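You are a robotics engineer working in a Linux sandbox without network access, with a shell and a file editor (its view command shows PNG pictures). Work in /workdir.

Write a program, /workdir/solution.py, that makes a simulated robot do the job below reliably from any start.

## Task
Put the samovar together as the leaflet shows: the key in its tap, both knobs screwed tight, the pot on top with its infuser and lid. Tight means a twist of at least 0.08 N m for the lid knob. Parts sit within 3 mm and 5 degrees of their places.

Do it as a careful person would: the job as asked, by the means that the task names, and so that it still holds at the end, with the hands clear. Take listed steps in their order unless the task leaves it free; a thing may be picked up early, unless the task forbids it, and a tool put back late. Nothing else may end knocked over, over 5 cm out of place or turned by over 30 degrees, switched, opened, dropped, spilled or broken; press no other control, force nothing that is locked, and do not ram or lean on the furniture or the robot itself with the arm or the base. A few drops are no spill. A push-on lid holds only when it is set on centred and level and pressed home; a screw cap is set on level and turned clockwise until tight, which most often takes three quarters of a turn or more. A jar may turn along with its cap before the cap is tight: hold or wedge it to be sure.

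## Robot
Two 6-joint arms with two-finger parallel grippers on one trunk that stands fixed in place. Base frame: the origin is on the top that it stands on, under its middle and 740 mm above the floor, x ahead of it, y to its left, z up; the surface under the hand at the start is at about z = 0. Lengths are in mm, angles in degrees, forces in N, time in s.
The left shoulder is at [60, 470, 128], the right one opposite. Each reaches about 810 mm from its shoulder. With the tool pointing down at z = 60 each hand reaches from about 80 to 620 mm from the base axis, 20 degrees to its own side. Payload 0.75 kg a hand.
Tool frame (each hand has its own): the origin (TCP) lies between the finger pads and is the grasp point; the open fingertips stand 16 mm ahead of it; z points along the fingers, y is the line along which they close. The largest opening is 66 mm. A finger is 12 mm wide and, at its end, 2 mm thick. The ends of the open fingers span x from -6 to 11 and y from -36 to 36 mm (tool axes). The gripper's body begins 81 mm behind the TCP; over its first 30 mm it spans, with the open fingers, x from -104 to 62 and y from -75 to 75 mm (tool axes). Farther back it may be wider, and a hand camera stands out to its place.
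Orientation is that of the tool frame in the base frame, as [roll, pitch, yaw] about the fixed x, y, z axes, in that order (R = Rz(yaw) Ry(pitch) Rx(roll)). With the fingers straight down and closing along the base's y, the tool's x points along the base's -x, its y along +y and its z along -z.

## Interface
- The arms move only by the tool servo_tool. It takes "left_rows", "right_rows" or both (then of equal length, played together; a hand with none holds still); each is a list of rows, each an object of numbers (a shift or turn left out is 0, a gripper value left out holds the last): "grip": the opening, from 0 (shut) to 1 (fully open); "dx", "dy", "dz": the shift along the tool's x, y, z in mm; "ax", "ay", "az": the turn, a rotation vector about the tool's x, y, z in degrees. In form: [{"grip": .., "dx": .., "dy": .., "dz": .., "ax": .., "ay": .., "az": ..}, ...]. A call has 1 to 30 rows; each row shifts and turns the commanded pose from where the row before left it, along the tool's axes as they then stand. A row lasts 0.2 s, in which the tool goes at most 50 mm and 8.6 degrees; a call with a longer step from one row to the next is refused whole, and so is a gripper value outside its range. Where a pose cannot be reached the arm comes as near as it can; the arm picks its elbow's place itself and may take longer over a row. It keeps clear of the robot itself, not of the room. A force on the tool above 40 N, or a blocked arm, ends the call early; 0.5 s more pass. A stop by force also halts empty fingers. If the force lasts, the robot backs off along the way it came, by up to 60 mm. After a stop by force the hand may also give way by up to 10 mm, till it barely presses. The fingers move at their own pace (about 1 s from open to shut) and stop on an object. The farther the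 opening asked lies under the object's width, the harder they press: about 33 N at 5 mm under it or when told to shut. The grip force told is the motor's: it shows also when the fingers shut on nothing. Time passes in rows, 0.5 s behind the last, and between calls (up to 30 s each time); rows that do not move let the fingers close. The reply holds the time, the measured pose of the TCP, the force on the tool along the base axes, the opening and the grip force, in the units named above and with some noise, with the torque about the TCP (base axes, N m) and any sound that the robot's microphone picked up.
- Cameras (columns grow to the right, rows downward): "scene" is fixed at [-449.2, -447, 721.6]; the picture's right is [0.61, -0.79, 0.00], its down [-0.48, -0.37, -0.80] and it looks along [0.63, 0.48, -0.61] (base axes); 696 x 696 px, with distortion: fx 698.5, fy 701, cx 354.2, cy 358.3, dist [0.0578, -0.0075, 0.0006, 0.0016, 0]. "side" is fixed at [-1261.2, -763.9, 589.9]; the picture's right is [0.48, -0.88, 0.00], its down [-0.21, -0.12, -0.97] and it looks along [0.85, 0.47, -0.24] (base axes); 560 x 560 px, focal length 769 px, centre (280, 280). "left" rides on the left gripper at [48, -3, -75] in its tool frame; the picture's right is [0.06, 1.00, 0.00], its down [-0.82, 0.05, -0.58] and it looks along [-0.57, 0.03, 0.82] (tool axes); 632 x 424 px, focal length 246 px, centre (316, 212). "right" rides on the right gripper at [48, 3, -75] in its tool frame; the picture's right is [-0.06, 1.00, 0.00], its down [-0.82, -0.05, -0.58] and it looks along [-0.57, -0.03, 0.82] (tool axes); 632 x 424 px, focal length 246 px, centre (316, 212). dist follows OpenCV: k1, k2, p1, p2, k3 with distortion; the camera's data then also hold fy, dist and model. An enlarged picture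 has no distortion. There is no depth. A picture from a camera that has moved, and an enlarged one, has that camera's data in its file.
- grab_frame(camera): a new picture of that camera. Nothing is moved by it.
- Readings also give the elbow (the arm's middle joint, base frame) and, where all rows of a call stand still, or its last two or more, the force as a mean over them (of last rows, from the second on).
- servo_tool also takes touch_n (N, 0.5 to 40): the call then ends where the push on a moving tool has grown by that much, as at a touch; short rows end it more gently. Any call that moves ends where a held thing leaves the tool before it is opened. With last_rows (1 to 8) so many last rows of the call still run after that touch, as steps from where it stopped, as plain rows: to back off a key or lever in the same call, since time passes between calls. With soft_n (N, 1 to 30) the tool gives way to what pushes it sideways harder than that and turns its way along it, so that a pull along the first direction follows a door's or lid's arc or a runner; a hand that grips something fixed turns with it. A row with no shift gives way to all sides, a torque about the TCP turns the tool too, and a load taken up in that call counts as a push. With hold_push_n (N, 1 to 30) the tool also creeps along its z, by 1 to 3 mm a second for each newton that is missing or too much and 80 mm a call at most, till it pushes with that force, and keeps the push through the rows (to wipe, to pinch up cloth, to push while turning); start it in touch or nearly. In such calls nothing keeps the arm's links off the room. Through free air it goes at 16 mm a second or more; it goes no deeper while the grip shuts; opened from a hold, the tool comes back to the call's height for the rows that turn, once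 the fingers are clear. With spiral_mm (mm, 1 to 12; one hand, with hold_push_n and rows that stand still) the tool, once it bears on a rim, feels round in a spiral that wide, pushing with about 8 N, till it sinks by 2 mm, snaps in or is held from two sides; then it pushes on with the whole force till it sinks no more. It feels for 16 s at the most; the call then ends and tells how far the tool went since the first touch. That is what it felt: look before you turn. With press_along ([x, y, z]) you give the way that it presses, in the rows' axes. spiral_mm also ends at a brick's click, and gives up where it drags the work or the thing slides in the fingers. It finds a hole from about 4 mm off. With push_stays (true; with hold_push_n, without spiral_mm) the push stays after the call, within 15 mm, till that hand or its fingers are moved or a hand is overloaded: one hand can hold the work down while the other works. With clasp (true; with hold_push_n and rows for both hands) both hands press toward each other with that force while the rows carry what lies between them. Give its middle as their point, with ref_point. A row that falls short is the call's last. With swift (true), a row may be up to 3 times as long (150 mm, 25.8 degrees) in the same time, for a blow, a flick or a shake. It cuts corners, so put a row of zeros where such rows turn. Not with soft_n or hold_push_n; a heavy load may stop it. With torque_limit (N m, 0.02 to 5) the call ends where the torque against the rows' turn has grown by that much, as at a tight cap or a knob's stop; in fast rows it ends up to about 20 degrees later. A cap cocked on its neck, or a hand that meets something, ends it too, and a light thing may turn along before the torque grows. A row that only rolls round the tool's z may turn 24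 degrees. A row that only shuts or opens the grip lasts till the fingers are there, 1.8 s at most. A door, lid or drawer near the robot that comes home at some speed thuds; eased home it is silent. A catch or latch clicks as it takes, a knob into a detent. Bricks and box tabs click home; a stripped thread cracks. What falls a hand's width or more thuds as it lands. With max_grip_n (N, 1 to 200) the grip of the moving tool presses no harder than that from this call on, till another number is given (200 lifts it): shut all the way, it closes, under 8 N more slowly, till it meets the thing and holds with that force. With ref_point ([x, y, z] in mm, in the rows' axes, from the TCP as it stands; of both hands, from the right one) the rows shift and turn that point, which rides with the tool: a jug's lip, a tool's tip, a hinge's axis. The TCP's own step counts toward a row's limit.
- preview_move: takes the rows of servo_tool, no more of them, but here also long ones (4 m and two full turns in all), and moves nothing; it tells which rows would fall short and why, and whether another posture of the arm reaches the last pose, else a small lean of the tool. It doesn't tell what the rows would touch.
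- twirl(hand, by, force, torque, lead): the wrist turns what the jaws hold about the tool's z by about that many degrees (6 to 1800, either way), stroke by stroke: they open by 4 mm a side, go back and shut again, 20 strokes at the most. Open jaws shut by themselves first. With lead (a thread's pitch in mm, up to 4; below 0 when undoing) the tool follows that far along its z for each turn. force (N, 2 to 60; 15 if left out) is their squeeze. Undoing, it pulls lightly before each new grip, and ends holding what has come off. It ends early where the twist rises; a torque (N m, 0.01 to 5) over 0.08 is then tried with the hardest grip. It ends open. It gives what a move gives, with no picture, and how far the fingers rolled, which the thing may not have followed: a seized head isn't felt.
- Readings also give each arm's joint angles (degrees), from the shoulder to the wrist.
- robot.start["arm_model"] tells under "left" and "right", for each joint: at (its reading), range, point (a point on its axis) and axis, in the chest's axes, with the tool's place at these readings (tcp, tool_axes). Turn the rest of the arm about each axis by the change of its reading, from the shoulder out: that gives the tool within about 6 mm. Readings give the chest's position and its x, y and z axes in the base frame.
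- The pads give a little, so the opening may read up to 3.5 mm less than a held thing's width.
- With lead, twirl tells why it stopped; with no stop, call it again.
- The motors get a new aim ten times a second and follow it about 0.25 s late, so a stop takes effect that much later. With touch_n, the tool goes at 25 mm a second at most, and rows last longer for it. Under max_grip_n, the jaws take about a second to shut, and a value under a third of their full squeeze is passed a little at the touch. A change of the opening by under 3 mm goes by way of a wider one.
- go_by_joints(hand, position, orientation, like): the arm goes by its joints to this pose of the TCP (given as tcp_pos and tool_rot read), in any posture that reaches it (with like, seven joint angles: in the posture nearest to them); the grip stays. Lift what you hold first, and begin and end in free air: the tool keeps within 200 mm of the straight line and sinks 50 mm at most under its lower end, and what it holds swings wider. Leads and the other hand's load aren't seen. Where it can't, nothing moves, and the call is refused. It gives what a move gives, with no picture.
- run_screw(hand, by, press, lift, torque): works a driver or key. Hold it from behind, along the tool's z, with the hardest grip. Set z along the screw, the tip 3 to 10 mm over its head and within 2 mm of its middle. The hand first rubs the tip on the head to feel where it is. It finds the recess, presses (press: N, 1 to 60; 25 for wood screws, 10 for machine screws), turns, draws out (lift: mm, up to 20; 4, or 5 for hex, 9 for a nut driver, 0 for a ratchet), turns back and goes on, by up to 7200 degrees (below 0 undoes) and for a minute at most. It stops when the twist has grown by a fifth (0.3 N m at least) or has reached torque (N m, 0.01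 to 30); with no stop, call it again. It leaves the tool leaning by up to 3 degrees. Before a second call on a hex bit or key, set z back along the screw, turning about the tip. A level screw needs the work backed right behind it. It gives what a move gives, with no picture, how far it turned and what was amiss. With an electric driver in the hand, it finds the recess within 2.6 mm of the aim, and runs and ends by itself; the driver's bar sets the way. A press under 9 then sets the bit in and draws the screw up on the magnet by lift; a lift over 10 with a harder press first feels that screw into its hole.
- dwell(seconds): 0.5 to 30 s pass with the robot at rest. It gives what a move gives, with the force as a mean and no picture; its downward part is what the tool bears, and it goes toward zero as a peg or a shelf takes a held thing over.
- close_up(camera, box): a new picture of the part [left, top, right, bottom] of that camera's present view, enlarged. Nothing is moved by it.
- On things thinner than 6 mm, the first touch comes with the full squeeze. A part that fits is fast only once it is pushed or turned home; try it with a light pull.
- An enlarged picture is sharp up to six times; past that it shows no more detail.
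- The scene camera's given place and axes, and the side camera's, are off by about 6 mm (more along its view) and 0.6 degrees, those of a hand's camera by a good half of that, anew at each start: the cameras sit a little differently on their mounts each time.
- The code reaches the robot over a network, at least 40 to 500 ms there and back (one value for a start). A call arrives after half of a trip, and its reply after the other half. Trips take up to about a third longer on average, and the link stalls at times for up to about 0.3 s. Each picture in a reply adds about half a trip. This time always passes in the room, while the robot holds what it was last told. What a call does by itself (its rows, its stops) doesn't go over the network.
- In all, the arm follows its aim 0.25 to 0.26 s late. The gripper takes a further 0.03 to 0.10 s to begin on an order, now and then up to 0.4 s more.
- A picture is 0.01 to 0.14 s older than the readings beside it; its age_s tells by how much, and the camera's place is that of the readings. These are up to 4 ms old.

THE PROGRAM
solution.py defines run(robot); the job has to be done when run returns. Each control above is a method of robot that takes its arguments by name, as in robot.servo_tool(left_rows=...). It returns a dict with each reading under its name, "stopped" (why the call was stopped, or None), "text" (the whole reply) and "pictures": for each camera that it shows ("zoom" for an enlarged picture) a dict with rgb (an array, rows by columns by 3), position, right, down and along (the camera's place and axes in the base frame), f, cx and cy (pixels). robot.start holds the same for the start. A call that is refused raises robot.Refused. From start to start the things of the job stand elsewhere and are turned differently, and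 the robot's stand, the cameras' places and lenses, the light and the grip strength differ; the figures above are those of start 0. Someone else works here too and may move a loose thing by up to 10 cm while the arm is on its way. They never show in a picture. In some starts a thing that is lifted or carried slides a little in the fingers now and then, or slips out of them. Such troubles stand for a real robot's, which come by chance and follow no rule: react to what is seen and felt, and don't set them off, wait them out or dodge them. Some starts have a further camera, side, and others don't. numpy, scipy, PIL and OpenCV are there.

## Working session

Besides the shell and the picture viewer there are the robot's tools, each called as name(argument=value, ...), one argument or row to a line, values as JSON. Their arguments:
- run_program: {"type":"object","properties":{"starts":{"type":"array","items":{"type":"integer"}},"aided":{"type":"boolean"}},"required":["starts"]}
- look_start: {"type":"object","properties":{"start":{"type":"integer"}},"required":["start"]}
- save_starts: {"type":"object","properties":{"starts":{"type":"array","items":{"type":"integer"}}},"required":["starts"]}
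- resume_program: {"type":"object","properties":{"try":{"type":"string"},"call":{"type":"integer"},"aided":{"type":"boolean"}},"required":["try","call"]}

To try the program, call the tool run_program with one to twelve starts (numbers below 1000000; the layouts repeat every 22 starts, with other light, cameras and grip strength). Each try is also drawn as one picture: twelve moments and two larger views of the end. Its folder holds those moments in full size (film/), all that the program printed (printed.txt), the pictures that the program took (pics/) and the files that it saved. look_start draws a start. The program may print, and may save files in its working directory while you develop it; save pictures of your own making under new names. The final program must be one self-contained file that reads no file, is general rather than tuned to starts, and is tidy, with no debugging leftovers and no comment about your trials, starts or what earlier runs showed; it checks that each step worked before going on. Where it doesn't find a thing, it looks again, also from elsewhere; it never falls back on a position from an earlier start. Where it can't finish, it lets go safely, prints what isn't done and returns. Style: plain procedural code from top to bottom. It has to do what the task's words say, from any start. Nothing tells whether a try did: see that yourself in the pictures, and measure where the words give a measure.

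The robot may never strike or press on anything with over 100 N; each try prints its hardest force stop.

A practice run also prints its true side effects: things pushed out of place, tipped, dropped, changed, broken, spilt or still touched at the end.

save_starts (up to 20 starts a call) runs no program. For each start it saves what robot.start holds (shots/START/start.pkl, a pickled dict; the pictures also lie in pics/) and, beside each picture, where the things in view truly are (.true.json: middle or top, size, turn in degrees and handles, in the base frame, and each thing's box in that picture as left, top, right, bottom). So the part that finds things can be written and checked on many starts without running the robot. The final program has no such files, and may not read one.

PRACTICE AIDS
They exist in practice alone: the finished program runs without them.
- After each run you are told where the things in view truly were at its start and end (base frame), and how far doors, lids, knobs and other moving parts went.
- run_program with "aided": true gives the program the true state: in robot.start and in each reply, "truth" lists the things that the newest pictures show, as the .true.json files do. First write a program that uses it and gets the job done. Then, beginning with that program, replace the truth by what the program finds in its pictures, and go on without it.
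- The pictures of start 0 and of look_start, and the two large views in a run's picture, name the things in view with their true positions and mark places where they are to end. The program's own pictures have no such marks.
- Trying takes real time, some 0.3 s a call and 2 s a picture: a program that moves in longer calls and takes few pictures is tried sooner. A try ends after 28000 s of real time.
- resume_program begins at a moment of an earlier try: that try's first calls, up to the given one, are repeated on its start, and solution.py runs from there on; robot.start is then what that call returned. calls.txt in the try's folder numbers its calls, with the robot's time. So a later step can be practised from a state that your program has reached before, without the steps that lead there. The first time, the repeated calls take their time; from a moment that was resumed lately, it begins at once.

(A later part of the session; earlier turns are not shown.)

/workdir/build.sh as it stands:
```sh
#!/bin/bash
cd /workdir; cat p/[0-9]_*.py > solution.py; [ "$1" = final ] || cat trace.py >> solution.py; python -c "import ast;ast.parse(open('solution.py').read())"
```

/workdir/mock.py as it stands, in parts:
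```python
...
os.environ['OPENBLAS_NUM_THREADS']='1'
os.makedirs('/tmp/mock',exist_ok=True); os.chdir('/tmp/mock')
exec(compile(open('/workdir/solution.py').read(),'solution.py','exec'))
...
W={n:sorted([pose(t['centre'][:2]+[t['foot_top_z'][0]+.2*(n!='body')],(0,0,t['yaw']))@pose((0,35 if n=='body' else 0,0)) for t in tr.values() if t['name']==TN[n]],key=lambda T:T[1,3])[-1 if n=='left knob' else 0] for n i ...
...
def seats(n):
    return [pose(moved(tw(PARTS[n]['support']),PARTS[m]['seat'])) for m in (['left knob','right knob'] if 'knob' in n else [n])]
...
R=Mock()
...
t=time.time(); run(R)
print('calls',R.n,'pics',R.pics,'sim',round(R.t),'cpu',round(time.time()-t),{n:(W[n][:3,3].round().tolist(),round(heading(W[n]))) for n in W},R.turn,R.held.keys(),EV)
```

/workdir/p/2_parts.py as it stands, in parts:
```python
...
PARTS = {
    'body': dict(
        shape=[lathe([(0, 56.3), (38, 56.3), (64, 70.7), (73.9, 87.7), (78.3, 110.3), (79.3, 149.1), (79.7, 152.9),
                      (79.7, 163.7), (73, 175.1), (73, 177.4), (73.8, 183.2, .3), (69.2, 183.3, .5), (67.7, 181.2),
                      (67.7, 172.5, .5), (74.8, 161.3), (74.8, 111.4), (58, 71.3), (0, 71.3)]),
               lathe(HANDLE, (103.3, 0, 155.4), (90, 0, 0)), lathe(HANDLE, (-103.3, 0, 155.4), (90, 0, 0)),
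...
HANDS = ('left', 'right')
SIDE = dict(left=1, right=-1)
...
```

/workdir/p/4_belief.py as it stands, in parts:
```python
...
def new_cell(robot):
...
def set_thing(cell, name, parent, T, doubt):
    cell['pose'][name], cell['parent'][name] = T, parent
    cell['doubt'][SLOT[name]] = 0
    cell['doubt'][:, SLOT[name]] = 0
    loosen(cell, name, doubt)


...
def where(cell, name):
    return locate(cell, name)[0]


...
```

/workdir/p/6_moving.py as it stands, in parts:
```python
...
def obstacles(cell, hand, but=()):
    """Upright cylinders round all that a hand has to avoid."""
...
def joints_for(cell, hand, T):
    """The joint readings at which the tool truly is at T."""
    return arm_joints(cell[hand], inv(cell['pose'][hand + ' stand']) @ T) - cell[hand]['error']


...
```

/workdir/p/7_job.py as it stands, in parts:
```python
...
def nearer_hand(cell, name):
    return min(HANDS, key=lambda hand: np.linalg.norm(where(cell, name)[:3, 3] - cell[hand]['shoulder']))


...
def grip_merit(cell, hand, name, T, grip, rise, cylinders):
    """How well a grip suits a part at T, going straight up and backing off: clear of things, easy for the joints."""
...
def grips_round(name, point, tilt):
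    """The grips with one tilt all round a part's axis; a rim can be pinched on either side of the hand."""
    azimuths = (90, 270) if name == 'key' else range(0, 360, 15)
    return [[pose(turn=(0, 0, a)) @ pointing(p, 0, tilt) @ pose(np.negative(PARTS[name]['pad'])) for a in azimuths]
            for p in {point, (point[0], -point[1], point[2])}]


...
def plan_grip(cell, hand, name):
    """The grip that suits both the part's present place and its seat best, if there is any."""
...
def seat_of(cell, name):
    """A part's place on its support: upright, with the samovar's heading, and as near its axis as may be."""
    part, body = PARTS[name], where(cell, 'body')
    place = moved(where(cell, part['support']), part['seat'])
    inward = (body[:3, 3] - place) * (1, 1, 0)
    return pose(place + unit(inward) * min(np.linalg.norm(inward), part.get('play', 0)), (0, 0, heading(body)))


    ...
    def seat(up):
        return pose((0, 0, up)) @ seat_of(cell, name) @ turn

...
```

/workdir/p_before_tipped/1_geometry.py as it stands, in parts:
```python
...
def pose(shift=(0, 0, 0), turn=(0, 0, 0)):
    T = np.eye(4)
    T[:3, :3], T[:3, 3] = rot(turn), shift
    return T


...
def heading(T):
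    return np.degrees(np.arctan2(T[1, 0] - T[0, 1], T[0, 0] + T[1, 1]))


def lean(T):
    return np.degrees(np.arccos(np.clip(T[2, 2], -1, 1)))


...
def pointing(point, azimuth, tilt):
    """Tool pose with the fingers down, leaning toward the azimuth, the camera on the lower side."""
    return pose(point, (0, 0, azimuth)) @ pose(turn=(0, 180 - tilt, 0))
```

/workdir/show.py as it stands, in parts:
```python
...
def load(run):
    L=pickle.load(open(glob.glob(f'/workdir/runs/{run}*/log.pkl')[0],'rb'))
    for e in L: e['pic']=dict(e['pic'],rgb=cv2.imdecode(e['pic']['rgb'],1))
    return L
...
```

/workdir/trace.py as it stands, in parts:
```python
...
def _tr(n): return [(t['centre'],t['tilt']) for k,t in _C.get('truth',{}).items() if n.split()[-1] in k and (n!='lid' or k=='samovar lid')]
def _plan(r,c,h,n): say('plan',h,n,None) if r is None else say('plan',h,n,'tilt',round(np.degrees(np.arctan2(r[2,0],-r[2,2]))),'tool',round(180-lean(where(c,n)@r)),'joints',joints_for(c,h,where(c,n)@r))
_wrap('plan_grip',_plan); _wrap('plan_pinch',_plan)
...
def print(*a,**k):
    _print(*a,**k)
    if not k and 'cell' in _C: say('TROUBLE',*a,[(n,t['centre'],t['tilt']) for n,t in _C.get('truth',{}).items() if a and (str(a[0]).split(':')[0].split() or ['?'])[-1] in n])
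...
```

```bash
cd /workdir; python - <<'EOF'
s=open('p/1_geometry.py').read()
s=s.replace("return np.degrees(np.arccos(np.clip(T[2, 2], -1, 1)))","return float(np.degrees(np.arccos(np.clip(T[2, 2], -1, 1))))")
open('p/1_geometry.py','w').write(s)
s=open('mock.py').read()
s=s.replace("os.makedirs('/tmp/mock',exist_ok=True); os.chdir('/tmp/mock')","D=os.environ.get('MD','/tmp/mock'); os.makedirs(D,exist_ok=True); os.chdir(D)")
s=s.replace("{n:(W[n][:3,3].round().tolist(),round(heading(W[n]))) for n in W},R.turn,R.held.keys(),EV)","[n for n in W if n!='body' and min(np.linalg.norm(W[n][:3,3]-Q[:3,3]) for Q in seats(n))>3.5],EV)")
open('mock.py','w').write(s)
EOF
cat > mk.sh <<'EOF'
#!/bin/bash
# mk.sh START EVENT
d=/tmp/mock/$1_$(echo $2 | tr ' :' '__'); o=$(MD=$d python /workdir/mock.py $1 "$2" 2>&1 | tail -7 | cut -c1-200); echo "== $1 $2
$o
$(grep -E "REST|plan " $d/trace.txt | grep " $(echo $2 | cut -d: -f2) " | cut -c1-150)"
EOF
chmod +x mk.sh; nproc; ./build.sh; (time python mock.py 0) 2>&1 | tail -6; printf '%s\n' "side:key:99:40" "side:pot:66:100" "side:left knob:84:200" "side:right knob:180:0" "side:crown:180:0" "side:infuser:83:300" "side:pot lid:134:20" | xargs -d '\n' -P 4 -n1 ./mk.sh 0
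```

```text
2
The samovar is put together.
calls 368 pics 168 sim 789 cpu 34 [] []

real	0m34.791s
user	0m34.418s
sys	0m0.360s
== 0 side:pot:66:100
pot: the held thing left the tool
The samovar is put together.
calls 421 pics 179 sim 883 cpu 101 [] []
[397] plan right pot tilt -30 tool 30 joints [ 35.8  -6.9 130.4  33.3  38.6 -66.3]
[418] plan right pot tilt -40 tool 26 joints [37.8 28.1 91.3 11.8 84.1 24.1]
[432] REST right pot [ 253.3 -244.1    4.2] lean 0 joints [  27.2   19.4  105.3   33.1   81.5 -135.6]
[459] plan right pot tilt -30 tool 30 joints [ 65.   -5.6 129.2 -35.2  41.5  73.6]
[559] plan right pot lid tilt -30 tool 30 joints [  26.3    5.9  131.2   27.6   63.6 -140.8]
== 0 side:left knob:84:200
right knob: no clear way
right knob: no clear way
right knob: no clear way
right knob: no clear way
right knob: no clear way
Not done: right knob, lid, crown, pot, infuser, pot lid
calls 247 pics 94 sim 515 cpu 101 ['pot', 'pot lid', 'crown', 'infuser', 'left knob'] []
[119] plan left left knob tilt 0 tool 0 joints [-82.8  -5.3 136.2  -0.   49.1   7.2]
== 0 side:right knob:180:0
left knob: the held thing left the tool
The samovar is put together.
calls 417 pics 186 sim 883 cpu 105 ['right knob'] []
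[297] plan left right knob tilt 15 tool 15 joints [-79.3  -4.  137.1  -1.2  61.8  -3.3]
== 0 side:crown:180:0
crown: the grip missed
crown: the grip missed
crown: the grip missed
crown: the grip missed
crown: the grip missed
Not done: crown, pot, infuser, pot lid
calls 332 pics 133 sim 722 cpu 88 ['pot', 'pot lid', 'crown', 'infuser'] []
[350] plan right crown tilt -10 tool 10 joints [ 65.7  -5.4 134.5  12.7  48.  -77.3]
[368] REST right crown [  93.1 -288.     4.2] lean 0 joints [ 65.6  -5.5 134.4  12.6  48.2 -77.3]
[399] plan right crown tilt 120 tool 60 joints [121.6  24.4 127.4 -37.   81.7 161. ]
[412] plan right crown tilt 125 tool 55 joints [126.8  16.3 135.5 -43.   74.1 156.9]
[424] plan right crown tilt 125 tool 55 joints [113.1  24.  122.5 -29.7  83.3 160.5]
[437] plan right crown tilt 125 tool 55 joints [106.   27.  117.3 -23.4  87.3 163.5]
[450] plan right crown tilt -135 tool 45 joints [104.2  20.8 120.3 -21.6  80.3 -19. ]
== 0 side:infuser:83:300
infuser: the held thing left the tool
The samovar is put together.
calls 385 pics 172 sim 829 cpu 98 [] []
[441] plan right infuser tilt -30 tool 30 joints [ 88.2  21.8 106.3 -22.3  74.6 143.4]
[463] plan right infuser tilt -40 tool 43 joints [106.8   7.8 138.9 -67.8  45.8 -48.1]
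== 0 side:pot lid:134:20
pot lid: the held thing left the tool
The samovar is put together.
calls 385 pics 173 sim 832 cpu 98 [] []
[495] plan right pot lid tilt -30 tool 30 joints [  26.3    5.9  131.2   27.6   63.6 -140.8]
[516] plan right pot lid tilt 85 tool 51 joints [   9.7   15.7  135.8   46.4   68.3 -139.5]
== 0 side:key:99:40
key: no grip suits its place
key: no grip suits its place
key: no grip suits its place
key: no grip suits its place
key: no grip suits its place
Not done: key, lid, left knob, right knob, crown, pot, infuser, pot lid
calls 879 pics 205 sim 1429 cpu 210 ['pot', 'pot lid', 'crown', 'infuser', 'left knob', 'right knob', 'lid', 'key'] []
[41] plan left key tilt 0 tool 0 joints [-87.5   1.6 123.    0.   55.3  88.5]
[61] plan left key tilt 90 tool 9 joints [-77.4  21.  109.2  -4.9  57.9 155.5]
[74] REST left key [ 78.5 160.2  14.1] lean 90 joints [-79.1  13.1 118.6  -0.   48.3  70.9]
[102] plan left key tilt 65 tool 34 joints [-55.1  16.7 123.9 -44.7  52.4 127. ]
[115] REST left key [ 78.5 160.2  14.1] lean 90 joints [-61.1  13.2 123.  -34.2  48.7 112.9]
[143] plan left key tilt 65 tool 34 joints [-55.1  16.7 123.9 -44.7  52.4 127. ]
[156] REST left key [ 78.5 160.2  14.1] lean 90 joints [-61.1  13.2 123.  -34.2  48.7 112.9]
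[184] plan left key tilt 65 tool 34 joints [-55.1  16.7 123.9 -44.7  52.4 127. ]
[197] REST left key [ 78.5 160.2  14.1] lean 90 joints [-61.1  13.2 123.  -34.2  48.7 112.9]
[225] plan left key tilt 65 tool 34 joints [-55.1  16.7 123.9 -44.7  52.4 127. ]
[238] REST left key [ 78.5 160.2  14.1] lean 90 joints [-61.1  13.2 123.  -34.2  48.7 112.9]
[266] plan left key tilt 65 tool 34 joints [-55.1  16.7 123.9 -44.7  52.4 127. ]
[279] REST left key [ 78.5 160.2  14.1] lean 90 joints [-61.1  13.2 123.  -34.2  48.7 112.9]
[307] plan left key tilt 65 tool 34 joints [-55.1  16.7 123.9 -44.7  52.4 127. ]
[320] REST left key [ 78.5 160.2  14.1] lean 90 joints [-61.1  13.2 123.  -34.2  48.7 112.9]
[348] plan left key tilt 65 tool 34 joints [-55.1  16.7 123.9 -44.7  52.4 127. ]
[361] REST left key [ 78.5 160.2  14.1] lean 90 joints [-61.1  13.2 123.  -34.2  48.7 112.9]
[389] plan left key tilt 65 tool 34 joints [-55.1  16.7 123.9 -44.7  52.4 127. ]
[402] REST left key [ 78.5 160.2  14.1] lean 90 joints [-61.1  13.2 123.  -34.2  48.7 112.9]
[430] plan left key tilt 65 tool 34 joints [-55.1  16.7 123.9 -44.7  52.4 127. ]
[443] REST left key [ 78.5 160.2  14.1] lean 90 joints [-61.1  13.2 123.  -34.2  48.7 112.9]
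[471] plan left key tilt 65 tool 34 joints [-55.1  16.7 123.9 -44.7  52.4 127. ]
[484] REST left key [ 78.5 160.2  14.1] lean 90 joints [-61.1  13.2 123.  -34.2  48.7 112.9]
[512] plan left key tilt 65 tool 34 joints [-55.1  16.7 123.9 -44.7  52.4 127. ]
[525] REST left key [ 78.5 160.2  14.1] lean 90 joints [-61.1  13.2 123.  -34.2  48.7 112.9]
[553] plan left key tilt 65 tool 34 joints [-55.1  16.7 123.9 -44.7  52.4 127. ]
[566] REST left key [ 78.5 160.2  14.1] lean 90 joints [-61.1  13.2 123.  -34.2  48.7 112.9]
[594] plan left key tilt 65 tool 34 joints [-55.1  16.7 123.9 -44.7  52.4 127. ]
[607] REST left key [ 78.5 160.2  14.1] lean 90 joints [-61.1  13.2 123.  -34.2  48.7 112.9]
[635] plan left key tilt 65 tool 34 joints [-55.1  16.7 123.9 -44.7  52.4 127. ]
[648] REST left key [ 78.5 160.2  14.1] lean 90 joints [-61.1  13.2 123.  -34.2  48.7 112.9]
[676] plan left key tilt 65 tool 34 joints [-55.1  16.7 123.9 -44.7  52.4 127. ]
[689] REST left key [ 78.5 160.2  14.1] lean 90 joints [-61.1  13.2 123.  -34.2  48.7 112.9]
[717] plan left key tilt 65 tool 34 joints [-55.1  16.7 123.9 -44.7  52.4 127. ]
[730] REST left key [ 78.5 160.2  14.1] lean 90 joints [-61.1  13.2 123.  -34.2  48.7 112.9]
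[758] plan left key tilt 65 tool 34 joints [-55.1  16.7 123.9 -44.7  52.4 127. ]
[771] REST left key [ 78.5 160.2  14.1] lean 90 joints [-61.1  13.2 123.  -34.2  48.7 112.9]
[799] plan left key tilt 65 tool 34 joints [-55.1  16.7 123.9 -44.7  52.4 127. ]
[812] REST left key [ 78.5 160.2  14.1] lean 90 joints [-61.1  13.2 123.  -34.2  48.7 112.9]
[840] plan left key tilt 65 tool 34 joints [-55.1  16.7 123.9 -44.7  52.4 127. ]
[853] REST left key [ 78.5 160.2  14.1] lean 90 joints [-61.1  13.2 123.  -34.2  48.7 112.9]
[881] plan left key tilt 65 tool 34 joints [-55.1  16.7 123.9 -44.7  52.4 127. ]
[894] REST left key [ 78.5 160.2  14.1] lean 90 joints [-61.1  13.2 123.  -34.2  48.7 112.9]
[922] plan left key tilt 65 tool 34 joints [-55.1  16.7 123.9 -44.7  52.4 127. ]
[935] REST left key [ 78.5 160.2  14.1] lean 90 joints [-61.1  13.2 123.  -34.2  48.7 112.9]
[963] plan left key tilt 65 tool 34 joints [-55.1  16.7 123.9 -44.7  52.4 127. ]
[976] REST left key [ 78.5 160.2  14.1] lean 90 joints [-61.1  13.2 123.  -34.2  48.7 112.9]
[1004] plan left key tilt 65 tool 34 joints [-55.1  16.7 123.9 -44.7  52.4 127. ]
[1017] REST left key [ 78.5 160.2  14.1] lean 90 joints [-61.1  13.2 123.  -34.2  48.7 112.9]
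[1045] plan left key tilt 65 tool 34 joints [-55.1  16.7 123.9 -44.7  52.4 127. ]
[1058] REST left key [ 78.5 160.2  14.1] lean 90 joints [-61.1  13.2 123.  -34.2  48.7 112.9]
```

```bash
cd /workdir; sed -i 's/np.arctan2(r\[2,0\],-r\[2,2\])/np.arctan2(-r[2,0],-r[2,2])/' trace.py; ./build.sh; cat > t23.py <<'EOF'
import os,sys,pickle,glob,json,time
os.environ['OPENBLAS_NUM_THREADS']='1'
exec(''.join(open(f).read() for f in sorted(glob.glob('/workdir/p/[0-9]_*.py'))))
TN={'pot':'flowered samovar pot','pot lid':'china pot lid','crown':'samovar crown','infuser':'tea infuser','left knob':'lid knob','right knob':'lid knob','lid':'samovar lid','key':'tap key','body':'brass samovar'}
def true_cell(S):
    st=pickle.load(open(f'/workdir/shots/{S}/start.pkl','rb')); tr={}
    for f in glob.glob(f'/workdir/shots/{S}/pics/*.true.json'):
        for t in json.load(open(f))['things']: tr[(t['name'],tuple(t['centre']))]=t
    W={n:sorted([pose(t['centre'][:2]+[t['foot_top_z'][0]+.2*(n!='body')],(0,0,t['yaw']))@pose((0,35 if n=='body' else 0,0)) for t in tr.values() if t['name']==TN[n]],key=lambda T:T[1,3])[-1 if n=='left knob' else 0] for n in TN}
    class R: start=st
    cell=new_cell(R)
    for n in W: set_thing(cell,n,None,W[n],np.eye(6))
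    set_thing(cell,'tap','body',pose(PARTS['tap']['seat']),np.eye(6))
    for h in HANDS: cell[h]['joints']=joints_for(cell,h,pointing((210, 300 * SIDE[h], 260), -48 * SIDE[h], 0))
    return cell
if __name__=='__main__':
  for S in range(22):
    try: cell=true_cell(S)
    except Exception as e: print(S,e); continue
    H=where(cell,'key'); cyl=obstacles(cell,'left',['key']); out=[]
    for tilt in (-65,-60,-55,-50,50,55,60,65,70,75,80):
        g=grips_round('key',PARTS['key']['grip'],tilt)[0][0]
        m=[grip_merit(cell,'left','key',H@pose(turn=(0,0,a)),g,45,cyl) for a in range(0,360,10)]
        out.append(f"{tilt}:{max(max(m),-99):.0f}")
    print(S,H[:2,3].round(),' '.join(out))
EOF
python t23.py
```

```text
0 [ 74. 215.] -65:-99 -60:-7 -55:21 -50:25 50:22 55:20 60:19 65:18 70:17 75:12 80:4
1 [ 52. 229.] -65:-99 -60:-7 -55:22 -50:25 50:21 55:20 60:18 65:17 70:16 75:12 80:4
2 [ 26. 221.] -65:-99 -60:-7 -55:22 -50:25 50:22 55:20 60:18 65:17 70:17 75:12 80:4
3 [ 45. 218.] -65:-99 -60:-7 -55:21 -50:25 50:22 55:20 60:18 65:17 70:17 75:12 80:4
4 [ 37. 233.] -65:-99 -60:-7 -55:22 -50:25 50:21 55:20 60:18 65:17 70:16 75:12 80:4
5 [ 34. 212.] -65:-99 -60:-8 -55:21 -50:25 50:22 55:20 60:19 65:18 70:17 75:13 80:5
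6 [ 58. 245.] -65:-99 -60:-7 -55:22 -50:25 50:21 55:19 60:18 65:16 70:16 75:11 80:3
7 [ 34. 204.] -65:-99 -60:-8 -55:21 -50:25 50:22 55:21 60:19 65:18 70:17 75:13 80:5
8 [ 54. 208.] -65:-99 -60:-7 -55:21 -50:25 50:22 55:20 60:19 65:18 70:17 75:13 80:5
9 [ 53. 210.] -65:-99 -60:-8 -55:21 -50:25 50:22 55:20 60:19 65:18 70:17 75:13 80:5
10 [ 72. 210.] -65:-99 -60:-8 -55:21 -50:25 50:22 55:20 60:19 65:18 70:17 75:13 80:5
11 [ 73. 219.] -65:-99 -60:-7 -55:21 -50:25 50:22 55:20 60:18 65:17 70:17 75:12 80:4
12 [ 41. 237.] -65:-99 -60:-7 -55:22 -50:25 50:21 55:19 60:18 65:17 70:16 75:12 80:4
13 [ 25. 234.] -65:-99 -60:-7 -55:22 -50:25 50:21 55:20 60:18 65:17 70:16 75:12 80:4
14 [ 60. 212.] -65:-99 -60:-7 -55:21 -50:25 50:22 55:20 60:19 65:18 70:17 75:13 80:5
15 [ 36. 228.] -65:-99 -60:-7 -55:22 -50:25 50:22 55:20 60:18 65:17 70:16 75:12 80:4
16 [ 59. 234.] -65:-99 -60:-7 -55:22 -50:25 50:21 55:20 60:18 65:17 70:16 75:12 80:4
17 [ 36. 234.] -65:-99 -60:-7 -55:22 -50:25 50:21 55:20 60:18 65:17 70:16 75:12 80:4
18 [ 77. 229.] -65:-99 -60:-7 -55:21 -50:25 50:22 55:20 60:18 65:17 70:16 75:12 80:4
19 [ 26. 219.] -65:-99 -60:-7 -55:21 -50:25 50:22 55:20 60:18 65:17 70:17 75:12 80:4
20 [ 48. 233.] -65:-99 -60:-7 -55:22 -50:25 50:21 55:20 60:18 65:17 70:16 75:12 80:4
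21 [ 60. 229.] -65:-99 -60:-7 -55:21 -50:25 50:21 55:20 60:18 65:17 70:16 75:12 80:4
```

```bash
cd /workdir; ls runs; ls runs/021* | head -30; grep -h "gap .* 0 " runs/021*/*/trace.txt | awk '{print $5}' | sort -n | awk '$1<8' | uniq -c | tr '\n' ' '; echo; tail -25 /tmp/mock/0_side_left_knob_84_200/trace.txt | cut -c1-200
```

```text
003_start0
004_start0
005_start0
006_start0
007_start22
008_start0
008_start13
008_start23
008_start29
008_start3
008_start32
009_start14
009_start22
009_start5
010_start14
010_start5
011_start5
012_start0
013_start0
014_start0
015_start0
016_start0
017_start0
018_start0
018_start6
019_start1
019_start10
019_start11
019_start12
019_start15
019_start16
019_start17
019_start2
019_start4
019_start7
019_start8
019_start9
020_start12
021_start12
021_start15
021_start16
021_start17
021_start18
021_start19
021_start20
021_start21
021_start3
021_start4
021_start7
021_start9
022_start0
022_start1
022_start10
022_start11
022_start12
022_start13
022_start2
022_start5
022_start6
022_start8
runs/021_start12:
calls.txt
drive.pkl
film
film.png
log.pkl
pics
printed.txt
solution.py
trace.txt

runs/021_start15:
calls.txt
drive.pkl
film
film.png
log.pkl
pics
printed.txt
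solution.py
trace.txt

runs/021_start16:
calls.txt
drive.pkl
film
film.png
log.pkl
pics
printed.txt

[320] settle 2 miss [-0.1  0.  -3.3  0.1  0.1 -0. ]
[321]    low [ 0.1  0.1 33.4 -0.  -0.   0. ] [0, 0, 0]
[322]    low [ 0.1  0.1 31.4 -0.  -0.   0. ] [0, 0, 0]
[323]    low [ 0.1  0.1 29.5  0.  -0.   0. ] [0, 0, 0]
[324]    low [ 0.1  0.1 27.5  0.  -0.   0. ] [0, 0, 0]
[325]    low [ 0.1  0.1 25.6  0.  -0.   0. ] [0, 0, 0]
[326]    low [ 0.2  0.1 23.6  0.  -0.   0. ] [0, 0, 0]
[327]    low [ 0.2  0.1 21.7  0.  -0.   0. ] [0, 0, 0]
[328]    low [ 0.2  0.1 19.7  0.  -0.   0. ] [0, 0, 0]
[329]    low [ 0.2  0.1 17.8  0.  -0.   0. ] [0, 0, 0]
[330]    low [ 0.2  0.1 15.8  0.  -0.   0. ] [0, 0, 0]
[331]    low [ 0.2  0.1 13.9  0.  -0.   0. ] [0, 0, 0]
[332]    low [ 0.1  0.  11.9  0.  -0.   0. ] [0, 0, 0]
[333]    low [ 0.1  0.  10.   0.  -0.   0. ] [0, 0, 0]
[334]    low [ 0.1  0.   8.   0.  -0.   0. ] [0, 0, 0]
[335]    low [ 0.1  0.   6.1  0.  -0.   0. ] [0, 0, 0]
[336]    low [ 0.2  0.1  4.1  0.  -0.   0. ] [0, 0, 0]
[337]    low [ 0.2  0.1  4.   0.  -0.   0. ] [0, 0, np.float64(3.5565318184768966)]
[338]    low [ 0.2  0.1  4.   0.  -0.   0. ] [0, 0, np.float64(7.448178889785535)]
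[338] lowered 4.0
[339] gap left 31 31.0 0
[341] travel left [210. 300. 260.] miss [ 1.6  1.1 -3.8  0.2 -1.1  0.1]
[341] TROUBLE Not done: right knob, lid, crown, pot, infuser, pot lid []
[341] END {'body': ([243.2, 15.0, 0.0], np.float64(-90.0)), 'holder': ([74.0, 215.0, 8.2], np.float64(-86.0)), 'tap': ([127.7, 15.0, 102.3], np.float64(-90.0)), 'key': ([127.7, 15.0, 80.3], np.float64
[341] TROUBLE calls 247 pics 94 sim 515 cpu 101 ['pot', 'pot lid', 'crown', 'infuser', 'left knob'] [] []grep: runs/021*/*/trace.txt: No such file or directory
```

```bash
cd /workdir; grep -h "gap .* 0 " runs/021*/trace.txt | awk '{print $5}' | sort -n | awk '$1<8' | uniq -c | tr '\n' ' '; echo; grep -v " low \| see " /tmp/mock/0_side_left_knob_84_200/trace.txt | tail -32 | cut -c1-200
```

```text
      4 0.1       1 2.2       1 2.4       1 2.5       1 2.6       1 2.7       3 2.8       1 2.9 
[297] settle 2 miss [ 0.  -0.   0.6  0.   0.  -0. ]
[298] gap left 0 21 0
[300] turn left right knob 180 joints [-85.   44.1  42.   39.8  89.7  96.4]
[301] travel right [ 322.9 -142.7  305.2] miss [ 2.1 -1.7  0.8 -0.2 -0.1  0.2]
[301] TROUBLE right knob: no clear way []
[302] gap left 0 21 0
[303] turn left right knob 180 joints [-85.   44.1  42.   39.8  89.7  96.4]
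[304] travel right [ 322.9 -142.7  305.2] miss [ 2.1 -1.7  0.8 -0.2 -0.1  0.2]
[304] TROUBLE right knob: no clear way []
[305] gap left 0 21 0
[306] turn left right knob 180 joints [-85.   44.1  42.   39.8  89.7  96.4]
[307] travel right [ 322.9 -142.7  305.2] miss [ 2.1 -1.7  0.8 -0.2 -0.1  0.2]
[307] TROUBLE right knob: no clear way []
[308] gap left 0 21 0
[309] turn left right knob 180 joints [-85.   44.1  42.   39.8  89.7  96.4]
[310] travel right [ 322.9 -142.7  305.2] miss [ 2.1 -1.7  0.8 -0.2 -0.1  0.2]
[310] TROUBLE right knob: no clear way []
[311] gap left 0 21 0
[312] turn left right knob 180 joints [-85.   44.1  42.   39.8  89.7  96.4]
[313] travel right [ 322.9 -142.7  305.2] miss [ 2.1 -1.7  0.8 -0.2 -0.1  0.2]
[313] TROUBLE right knob: no clear way []
[314] gap left 0 21 0
[316] travel right [ 210. -300.  260.] miss [ 1.4  0.  -0.9  0.1 -0.4  0. ]
[316] REST left right knob [ 82.2 329.9   4.2] lean 0 joints [-78.1  17.3 123.9  -2.   78.7  -2. ]
[317] travel left [ 84.5 321.2  72.8] miss [ 2.2 -0.2 -0.4  0.1 -0.6  0.2]
[320] settle 2 miss [-0.1  0.  -3.3  0.1  0.1 -0. ]
[338] lowered 4.0
[339] gap left 31 31.0 0
[341] travel left [210. 300. 260.] miss [ 1.6  1.1 -3.8  0.2 -1.1  0.1]
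[341] TROUBLE Not done: right knob, lid, crown, pot, infuser, pot lid []
[341] END {'body': ([243.2, 15.0, 0.0], np.float64(-90.0)), 'holder': ([74.0, 215.0, 8.2], np.float64(-86.0)), 'tap': ([127.7, 15.0, 102.3], np.float64(-90.0)), 'key': ([127.7, 15.0, 80.3], np.float64
[341] TROUBLE calls 247 pics 94 sim 515 cpu 101 ['pot', 'pot lid', 'crown', 'infuser', 'left knob'] [] []
```

```bash
cd /workdir; grep -v " low \| see \|roll\|ROLL\|settle\|gap" /tmp/mock/0_side_left_knob_84_200/trace.txt | sed -n '28,75p' | cut -c1-170
```

```text
[41] plan left key tilt 0 tool 0 joints [-87.5   1.6 123.    0.   55.3  88.5]
[42] travel left [ 71.  214.8 118.2] miss [-0.6 -0.9  3.2  0.6 -0.1  0.1]
[54] turn left key 180 joints [-81.2  32.5  67.1  -0.   80.4 -81.2]
[56] travel left [130.5  15.  182.9] miss [ 0.2 -0.9  3.  -0.4 -0.   0. ]
[57]   unseen right tap
[57]   unseen right body
[59]   unseen right key
[62]   unseen right tap
[62]   unseen right body
[63]   unseen left body
[63]   unseen right key
[80] lowered 0.0
[83]   unseen right tap
[84]   unseen right key
[84] SEAT key [ 0.  0.  0. -0.] lean 0.2 lidyaw -86.0 TRUTH 
[84] plan left lid tilt -10 tool 10 joints [-49.1  -3.1 132.2  -1.8  41.    8.1]
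[85] travel left [215.5 285.6 101.8] miss [ 0.4  0.5 -1.2 -0.1 -0.4  0.1]
[95] turn left lid 0 joints [-68.7  31.3  53.4   1.5  85.5  -8.7]
[96] travel right [ 180.  -160.5  319.5] miss [-0.2  0.6 -2.4 -0.1 -0.4 -0.1]
[97] travel left [243.8  13.8 252.8] miss [-0.5 -1.1  3.4  0.   0.4  0.2]
[99]   unseen left body
[103]   unseen right body
[103]   unseen left body
[114] lowered -0.0
[116]   unseen left body
[116]   unseen right body
[118] SEAT lid [ 0.  0. -0. -0.] lean 0.3 lidyaw -0.0 TRUTH 
[119] travel right [ 210. -300.  260.] miss [-1.4 -0.5  0.9  0.1  0.4  0.2]
[119] plan left left knob tilt 0 tool 0 joints [-82.8  -5.3 136.2  -0.   49.1   7.2]
[120] travel left [ 85.  273.   91.2] miss [ 0.4 -0.6 -0.8  0.  -0.4  0.1]
[131] turn left left knob 110 joints [-65.4  27.7  58.4  -0.   93.9   4.6]
[132] travel left [243.7  68.7 253.7] miss [-1.2  0.9  2.8 -0.   0.4 -0. ]
[133]   unseen right lid
[133]   unseen right body
[135]   unseen right left knob
[138]   unseen right lid
[138]   unseen right body
[140]   unseen right left knob
[149] lowered 0.0
[152]   unseen right lid
[153]   unseen right left knob
[153] SEAT left knob [ 0.  0.  3. -0.] lean 0.3 lidyaw -0.0 TRUTH 
[154] travel left [243.1  70.6 275.3] miss [-1.3  0.3 -2.8  0.1  0.4 -0.1]
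[211] !! servo_tool the torque grew by the amount asked []
[223] travel left [225.8  41.2 309.9] miss [-1.3 -0.8 -2.1  0.1 -0.4  0.1]
[223]   unseen left body
[226] LID [-0.3 -0.3  0.1 -0.1  0.2 -0.9] []
[227]   unseen right lid
```

```bash
cd /workdir; diff /tmp/mock/trace.txt /tmp/mock/0_side_left_knob_84_200/trace.txt | head -30 | cut -c1-170;  grep -v " low \| see \|roll\|ROLL\|settle\|gap" /tmp/mock/0_side_left_knob_84_200/trace.txt | sed -n '76,100p' | cut -c1-170
```

```text
255,559c255,363
< [243] travel left [243.2 -35.7 252.4] miss [-0.3 -1.9  7.2 -0.5 -0.6 -0.3]
< [244]   see left right knob #71 share 0.70 sig 0.0 d [ 0. -0. -0.] [-0.  0. -0.] 
< [245]   see right lid #72 share 0.70 sig 0.4 d [ 0.3 -0.3 -0.1] [ 0.   0.  -0.1] 
< [245]   unseen right body
< [246]   see left lid #73 share 0.70 sig 0.2 d [-0.   0.1 -0.2] [ 0.1  0.  -0.1] 
< [247]   see left body #74 share 0.70 sig 0.4 d [-0.3  0.2  0.1] [0. 0. 0.] 
< [248]   see right right knob #75 share 0.70 sig 0.0 d [-0. -0. -0.] [0. 0. 0.] 
< [249] settle 1 miss [-0.6  0.4 -6.9 -0.  -0.1  0.1]
< [251]   see left right knob #76 share 0.70 sig 0.0 d [ 0. -0.  0.] [-0. -0.  0.] 
< [252]   see right lid #77 share 0.70 sig 0.1 d [ 0.  -0.1  0. ] [ 0.  0. -0.] 
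< [252]   unseen right body
< [253]   see left lid #78 share 0.70 sig 0.1 d [ 0. -0.  0.] [ 0. -0. -0.] 
< [254]   see left body #79 share 0.70 sig 0.2 d [-0.1  0.  -0. ] [-0. -0.  0.] 
< [255]   see right right knob #80 share 0.70 sig 0.0 d [-0. -0. -0.] [0. 0. 0.] 
< [255] settle 0 miss [ 0.  -0.1 -2.1 -0.   0.   0. ]
< [256]    low [ 0.   0.1 11.5 -0.1 -0.1 -0. ] [0, 0, 0]
< [257]    low [-0.   0.1  9.6 -0.1 -0.2 -0. ] [0, 0, 0]
< [258]    low [-0.1  0.2  7.6 -0.2 -0.3 -0.1] [0, 0, 0]
< [259]    low [-0.1  0.2  5.6 -0.2 -0.3 -0.1] [0, 0, 0]
< [260]    low [-0.1  0.2  3.7 -0.2 -0.3 -0.1] [0, 0, 0]
< [261]    low [-0.1  0.2  1.8 -0.3 -0.4 -0.1] [0, 0, 0]
< [262]    low [-0.1  0.2 -0.  -0.3 -0.4 -0.1] [0, 0, np.float64(0.24574452770059452)]
< [263]    low [-0.1  0.2 -0.  -0.3 -0.4 -0.1] [0, 0, np.float64(4.052341729934653)]
< [264]    low [-0.1  0.2 -0.  -0.3 -0.4 -0.1] [0, 0, np.float64(7.866545286327039)]
< [264] lowered -0.0
< [265] gap left 31 31.0 0
< [267]   see left lid #81 share 0.70 sig 0.0 d [ 0. -0.  0.] [ 0. -0. -0.] 
< [268]   see right lid #82 share 0.70 sig 0.1 d [-0. -0.  0.] [ 0.  0. -0.] 
< [269]   see left right knob #83 share 0.70 sig 0.1 d [-0.1 -0.2  0. ] [ 0.2  0.1 -0. ] 
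[228]   unseen right left knob
[228] SEAT left knob [-1.2 -0.9 -0.3 -0.9] lean 0.2 lidyaw -0.9 TRUTH 
[228] plan left right knob tilt 15 tool 15 joints [-79.3  -4.  137.   -1.2  61.8  -3.6]
[229] travel left [ 87.1 311.6  88.4] miss [ 0.2 -0.6  0.3  0.1  0.  -0.1]
[240] turn left right knob -120 joints [ -66.7   41.1   38.8   -9.2   88.2 -142.3]
[241] travel right [ 194.  -161.6  305.2] miss [-0.3  0.6 -2.3 -0.1 -0.4 -0.1]
[242] !! servo_tool the held thing left the tool []
[242] TROUBLE right knob: the held thing left the tool []
[246] travel right [ 210. -300.  260.] miss [-1.4 -0.5  0.9  0.1  0.4  0.2]
[247] travel left [ 94.6 284.3 170.5] miss [ 2.  -0.3 -1.3 -0.1 -0.8  0.3]
[249] confirm left right knob True [ 86.8 316.9  13.6] 84 (array([ 86.8, 317. ,  13.7]), np.float64(-160.0), 'lean', 83.9, [])
[249] plan left right knob tilt 105 tool 21 joints [-77.4   1.7 135.9  -3.   63.2  -5.6]
[250] travel left [ 88.4 312.6  76.8] miss [ 1.1 -0.   2.1  0.1  0.2 -0. ]
[261] REST left right knob [229.6 288.6  11.7] lean 75 joints [-27.4  12.2 127.1 -35.   56.1 -48.5]
[262] travel left [220.4 279.7  66.3] miss [-0.4 -1.   0.2  0.1  0.3 -0. ]
[283] lowered 4.0
[286] travel left [233.  288.6 170.5] miss [ 0.7  0.1 -4.   0.1 -0.9  0.3]
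[288] confirm left right knob True [229.9 288.8  13.6] 84 (array([230. , 288.8,  13.6]), np.float64(-45.0), 'lean', 84.0, [])
[288] plan left right knob tilt 40 tool 44 joints [ -80.    23.6  119.4   37.1   70.4 -148.4]
[289] travel left [183.9 242.6  64.7] miss [ 0.7  1.4  1.4  0.1 -0.2  0.2]
[300] turn left right knob 180 joints [-85.   44.1  42.   39.8  89.7  96.4]
[301] travel right [ 322.9 -142.7  305.2] miss [ 2.1 -1.7  0.8 -0.2 -0.1  0.2]
[301] TROUBLE right knob: no clear way []
[303] turn left right knob 180 joints [-85.   44.1  42.   39.8  89.7  96.4]
[304] travel right [ 322.9 -142.7  305.2] miss [ 2.1 -1.7  0.8 -0.2 -0.1  0.2]
```

```bash
cd /workdir; cat > t24.py <<'EOF'
from t23 import *
for S in range(22):
    cell=true_cell(S); out=[]
    for n in ('key','lid','left knob','right knob','crown','pot','infuser','pot lid'):
        h=nearer_hand(cell,n); g=plan_grip(cell,h,n)
        if g is None: out.append(n+' NONE'); continue
        cyl=obstacles(cell,h,[n]); p=PARTS[n]; seat=seat_of(cell,n)
        pick=grip_merit(cell,h,n,where(cell,n),g,45,cyl)
        pl=max(grip_merit(cell,h,n,seat@pose(turn=(0,0,a)),g,p['entry']+25,cyl) for a in range(0,360,p['symmetry'] or 10))
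        out.append(f"{n[0]+n.split()[-1][:2]} {np.degrees(np.arctan2(-g[2,0],-g[2,2])):.0f}:{pick:.0f}/{pl:.0f}")
        set_thing(cell,n,p['support'],pose(p['seat']),np.eye(6))
    print(S,' | '.join(out),flush=True)
EOF
python t24.py
```

```text
0 kke 0:27/26 | lli 10:28/28 | lkn -15:24/22 | rkn 15:22/24 | ccr 10:26/15 | ppo 30:24/27 | iin 30:24/16 | pli 30:23/21
1 kke 0:27/26 | lli 10:27/26 | lkn -20:25/22 | rkn 20:22/24 | ccr 10:25/15 | ppo 25:25/25 | iin 30:24/16 | pli 25:23/21
2 kke 0:27/26 | lli 10:27/28 | lkn -20:26/22 | rkn 10:23/22 | ccr 10:26/14 | ppo 30:23/25 | iin 30:24/16 | pli 30:23/20
3 kke 0:27/26 | lli 10:27/27 | lkn -20:26/22 | rkn 15:22/24 | ccr 10:26/15 | ppo 30:23/27 | iin 30:24/16 | pli 30:23/20
4 kke 0:27/26 | lli 10:26/28 | lkn -25:22/22 | rkn 15:21/24 | ccr 10:26/14 | ppo 30:24/26 | iin 30:24/16 | pli 30:23/21
5 kke 0:27/26 | lli 10:27/27 | lkn -15:25/22 | rkn 15:22/22 | ccr 10:25/15 | ppo 25:26/25 | iin 30:23/16 | pli 25:20/21
6 kke 0:27/26 | lli 15:26/27 | lkn -30:20/21 | rkn 20:19/23 | ccr 10:25/15 | ppo 25:25/24 | iin 30:23/16 | pli 25:23/20
7 kke 0:27/26 | lli 10:27/27 | lkn -10:25/23 | rkn 15:22/23 | ccr 10:26/15 | ppo 30:24/25 | iin 30:24/16 | pli 30:23/21
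8 kke 0:27/26 | lli 10:28/28 | lkn -10:22/23 | rkn 15:22/24 | ccr 10:26/15 | ppo 25:26/24 | iin 30:24/16 | pli 25:23/20
9 kke 0:27/26 | lli 15:26/28 | lkn -15:25/22 | rkn 20:22/22 | ccr 5:26/15 | ppo 25:25/26 | iin 25:24/16 | pli 25:21/21
10 kke 0:27/26 | lli 15:26/28 | lkn -15:25/22 | rkn 20:22/21 | ccr 5:27/15 | ppo 25:25/26 | iin 25:24/16 | pli 25:23/21
11 kke 0:27/26 | lli 10:28/28 | lkn -20:26/22 | rkn 10:23/23 | ccr 10:25/14 | ppo 30:24/26 | iin 30:24/16 | pli 30:23/20
12 kke 0:27/26 | lli 10:27/28 | lkn -30:25/21 | rkn 20:20/23 | ccr 15:25/15 | ppo 30:24/24 | iin 35:23/16 | pli 30:23/20
13 kke 0:27/26 | lli 5:27/26 | lkn -25:23/22 | rkn 15:22/24 | ccr 15:25/15 | ppo 30:24/24 | iin 35:23/16 | pli 30:23/20
14 kke 0:27/26 | lli 10:27/27 | lkn -15:25/22 | rkn 20:22/24 | ccr 5:26/15 | ppo 25:25/26 | iin 25:24/16 | pli 25:23/21
15 kke 0:27/26 | lli 10:28/27 | lkn -25:26/22 | rkn 20:22/24 | ccr 5:26/15 | ppo 25:25/26 | iin 25:24/16 | pli 25:23/21
16 kke 0:27/26 | lli 10:27/28 | lkn -30:26/21 | rkn 20:21/23 | ccr 15:25/15 | ppo 30:24/24 | iin 35:23/16 | pli 30:23/20
17 kke 0:27/26 | lli 15:26/27 | lkn -25:21/22 | rkn 20:22/23 | ccr 10:25/15 | ppo 30:24/27 | iin 30:24/16 | pli 30:23/21
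18 kke 0:27/26 | lli 10:27/28 | lkn -25:26/21 | rkn 10:23/23 | ccr 10:26/14 | ppo 30:24/25 | iin 35:23/16 | pli 30:23/20
19 kke 0:27/26 | lli 15:26/28 | lkn -15:24/22 | rkn 20:22/23 | ccr 10:25/15 | ppo 25:25/25 | iin 30:23/16 | pli 25:22/21
20 kke 0:27/26 | lli 15:26/27 | lkn -20:21/22 | rkn 20:22/23 | ccr 10:25/15 | ppo 25:26/25 | iin 30:24/16 | pli 25:22/21
21 kke 0:27/26 | lli 10:28/27 | lkn -25:26/22 | rkn 15:22/23 | ccr 10:25/15 | ppo 25:25/24 | iin 30:24/15 | pli 25:23/21
```

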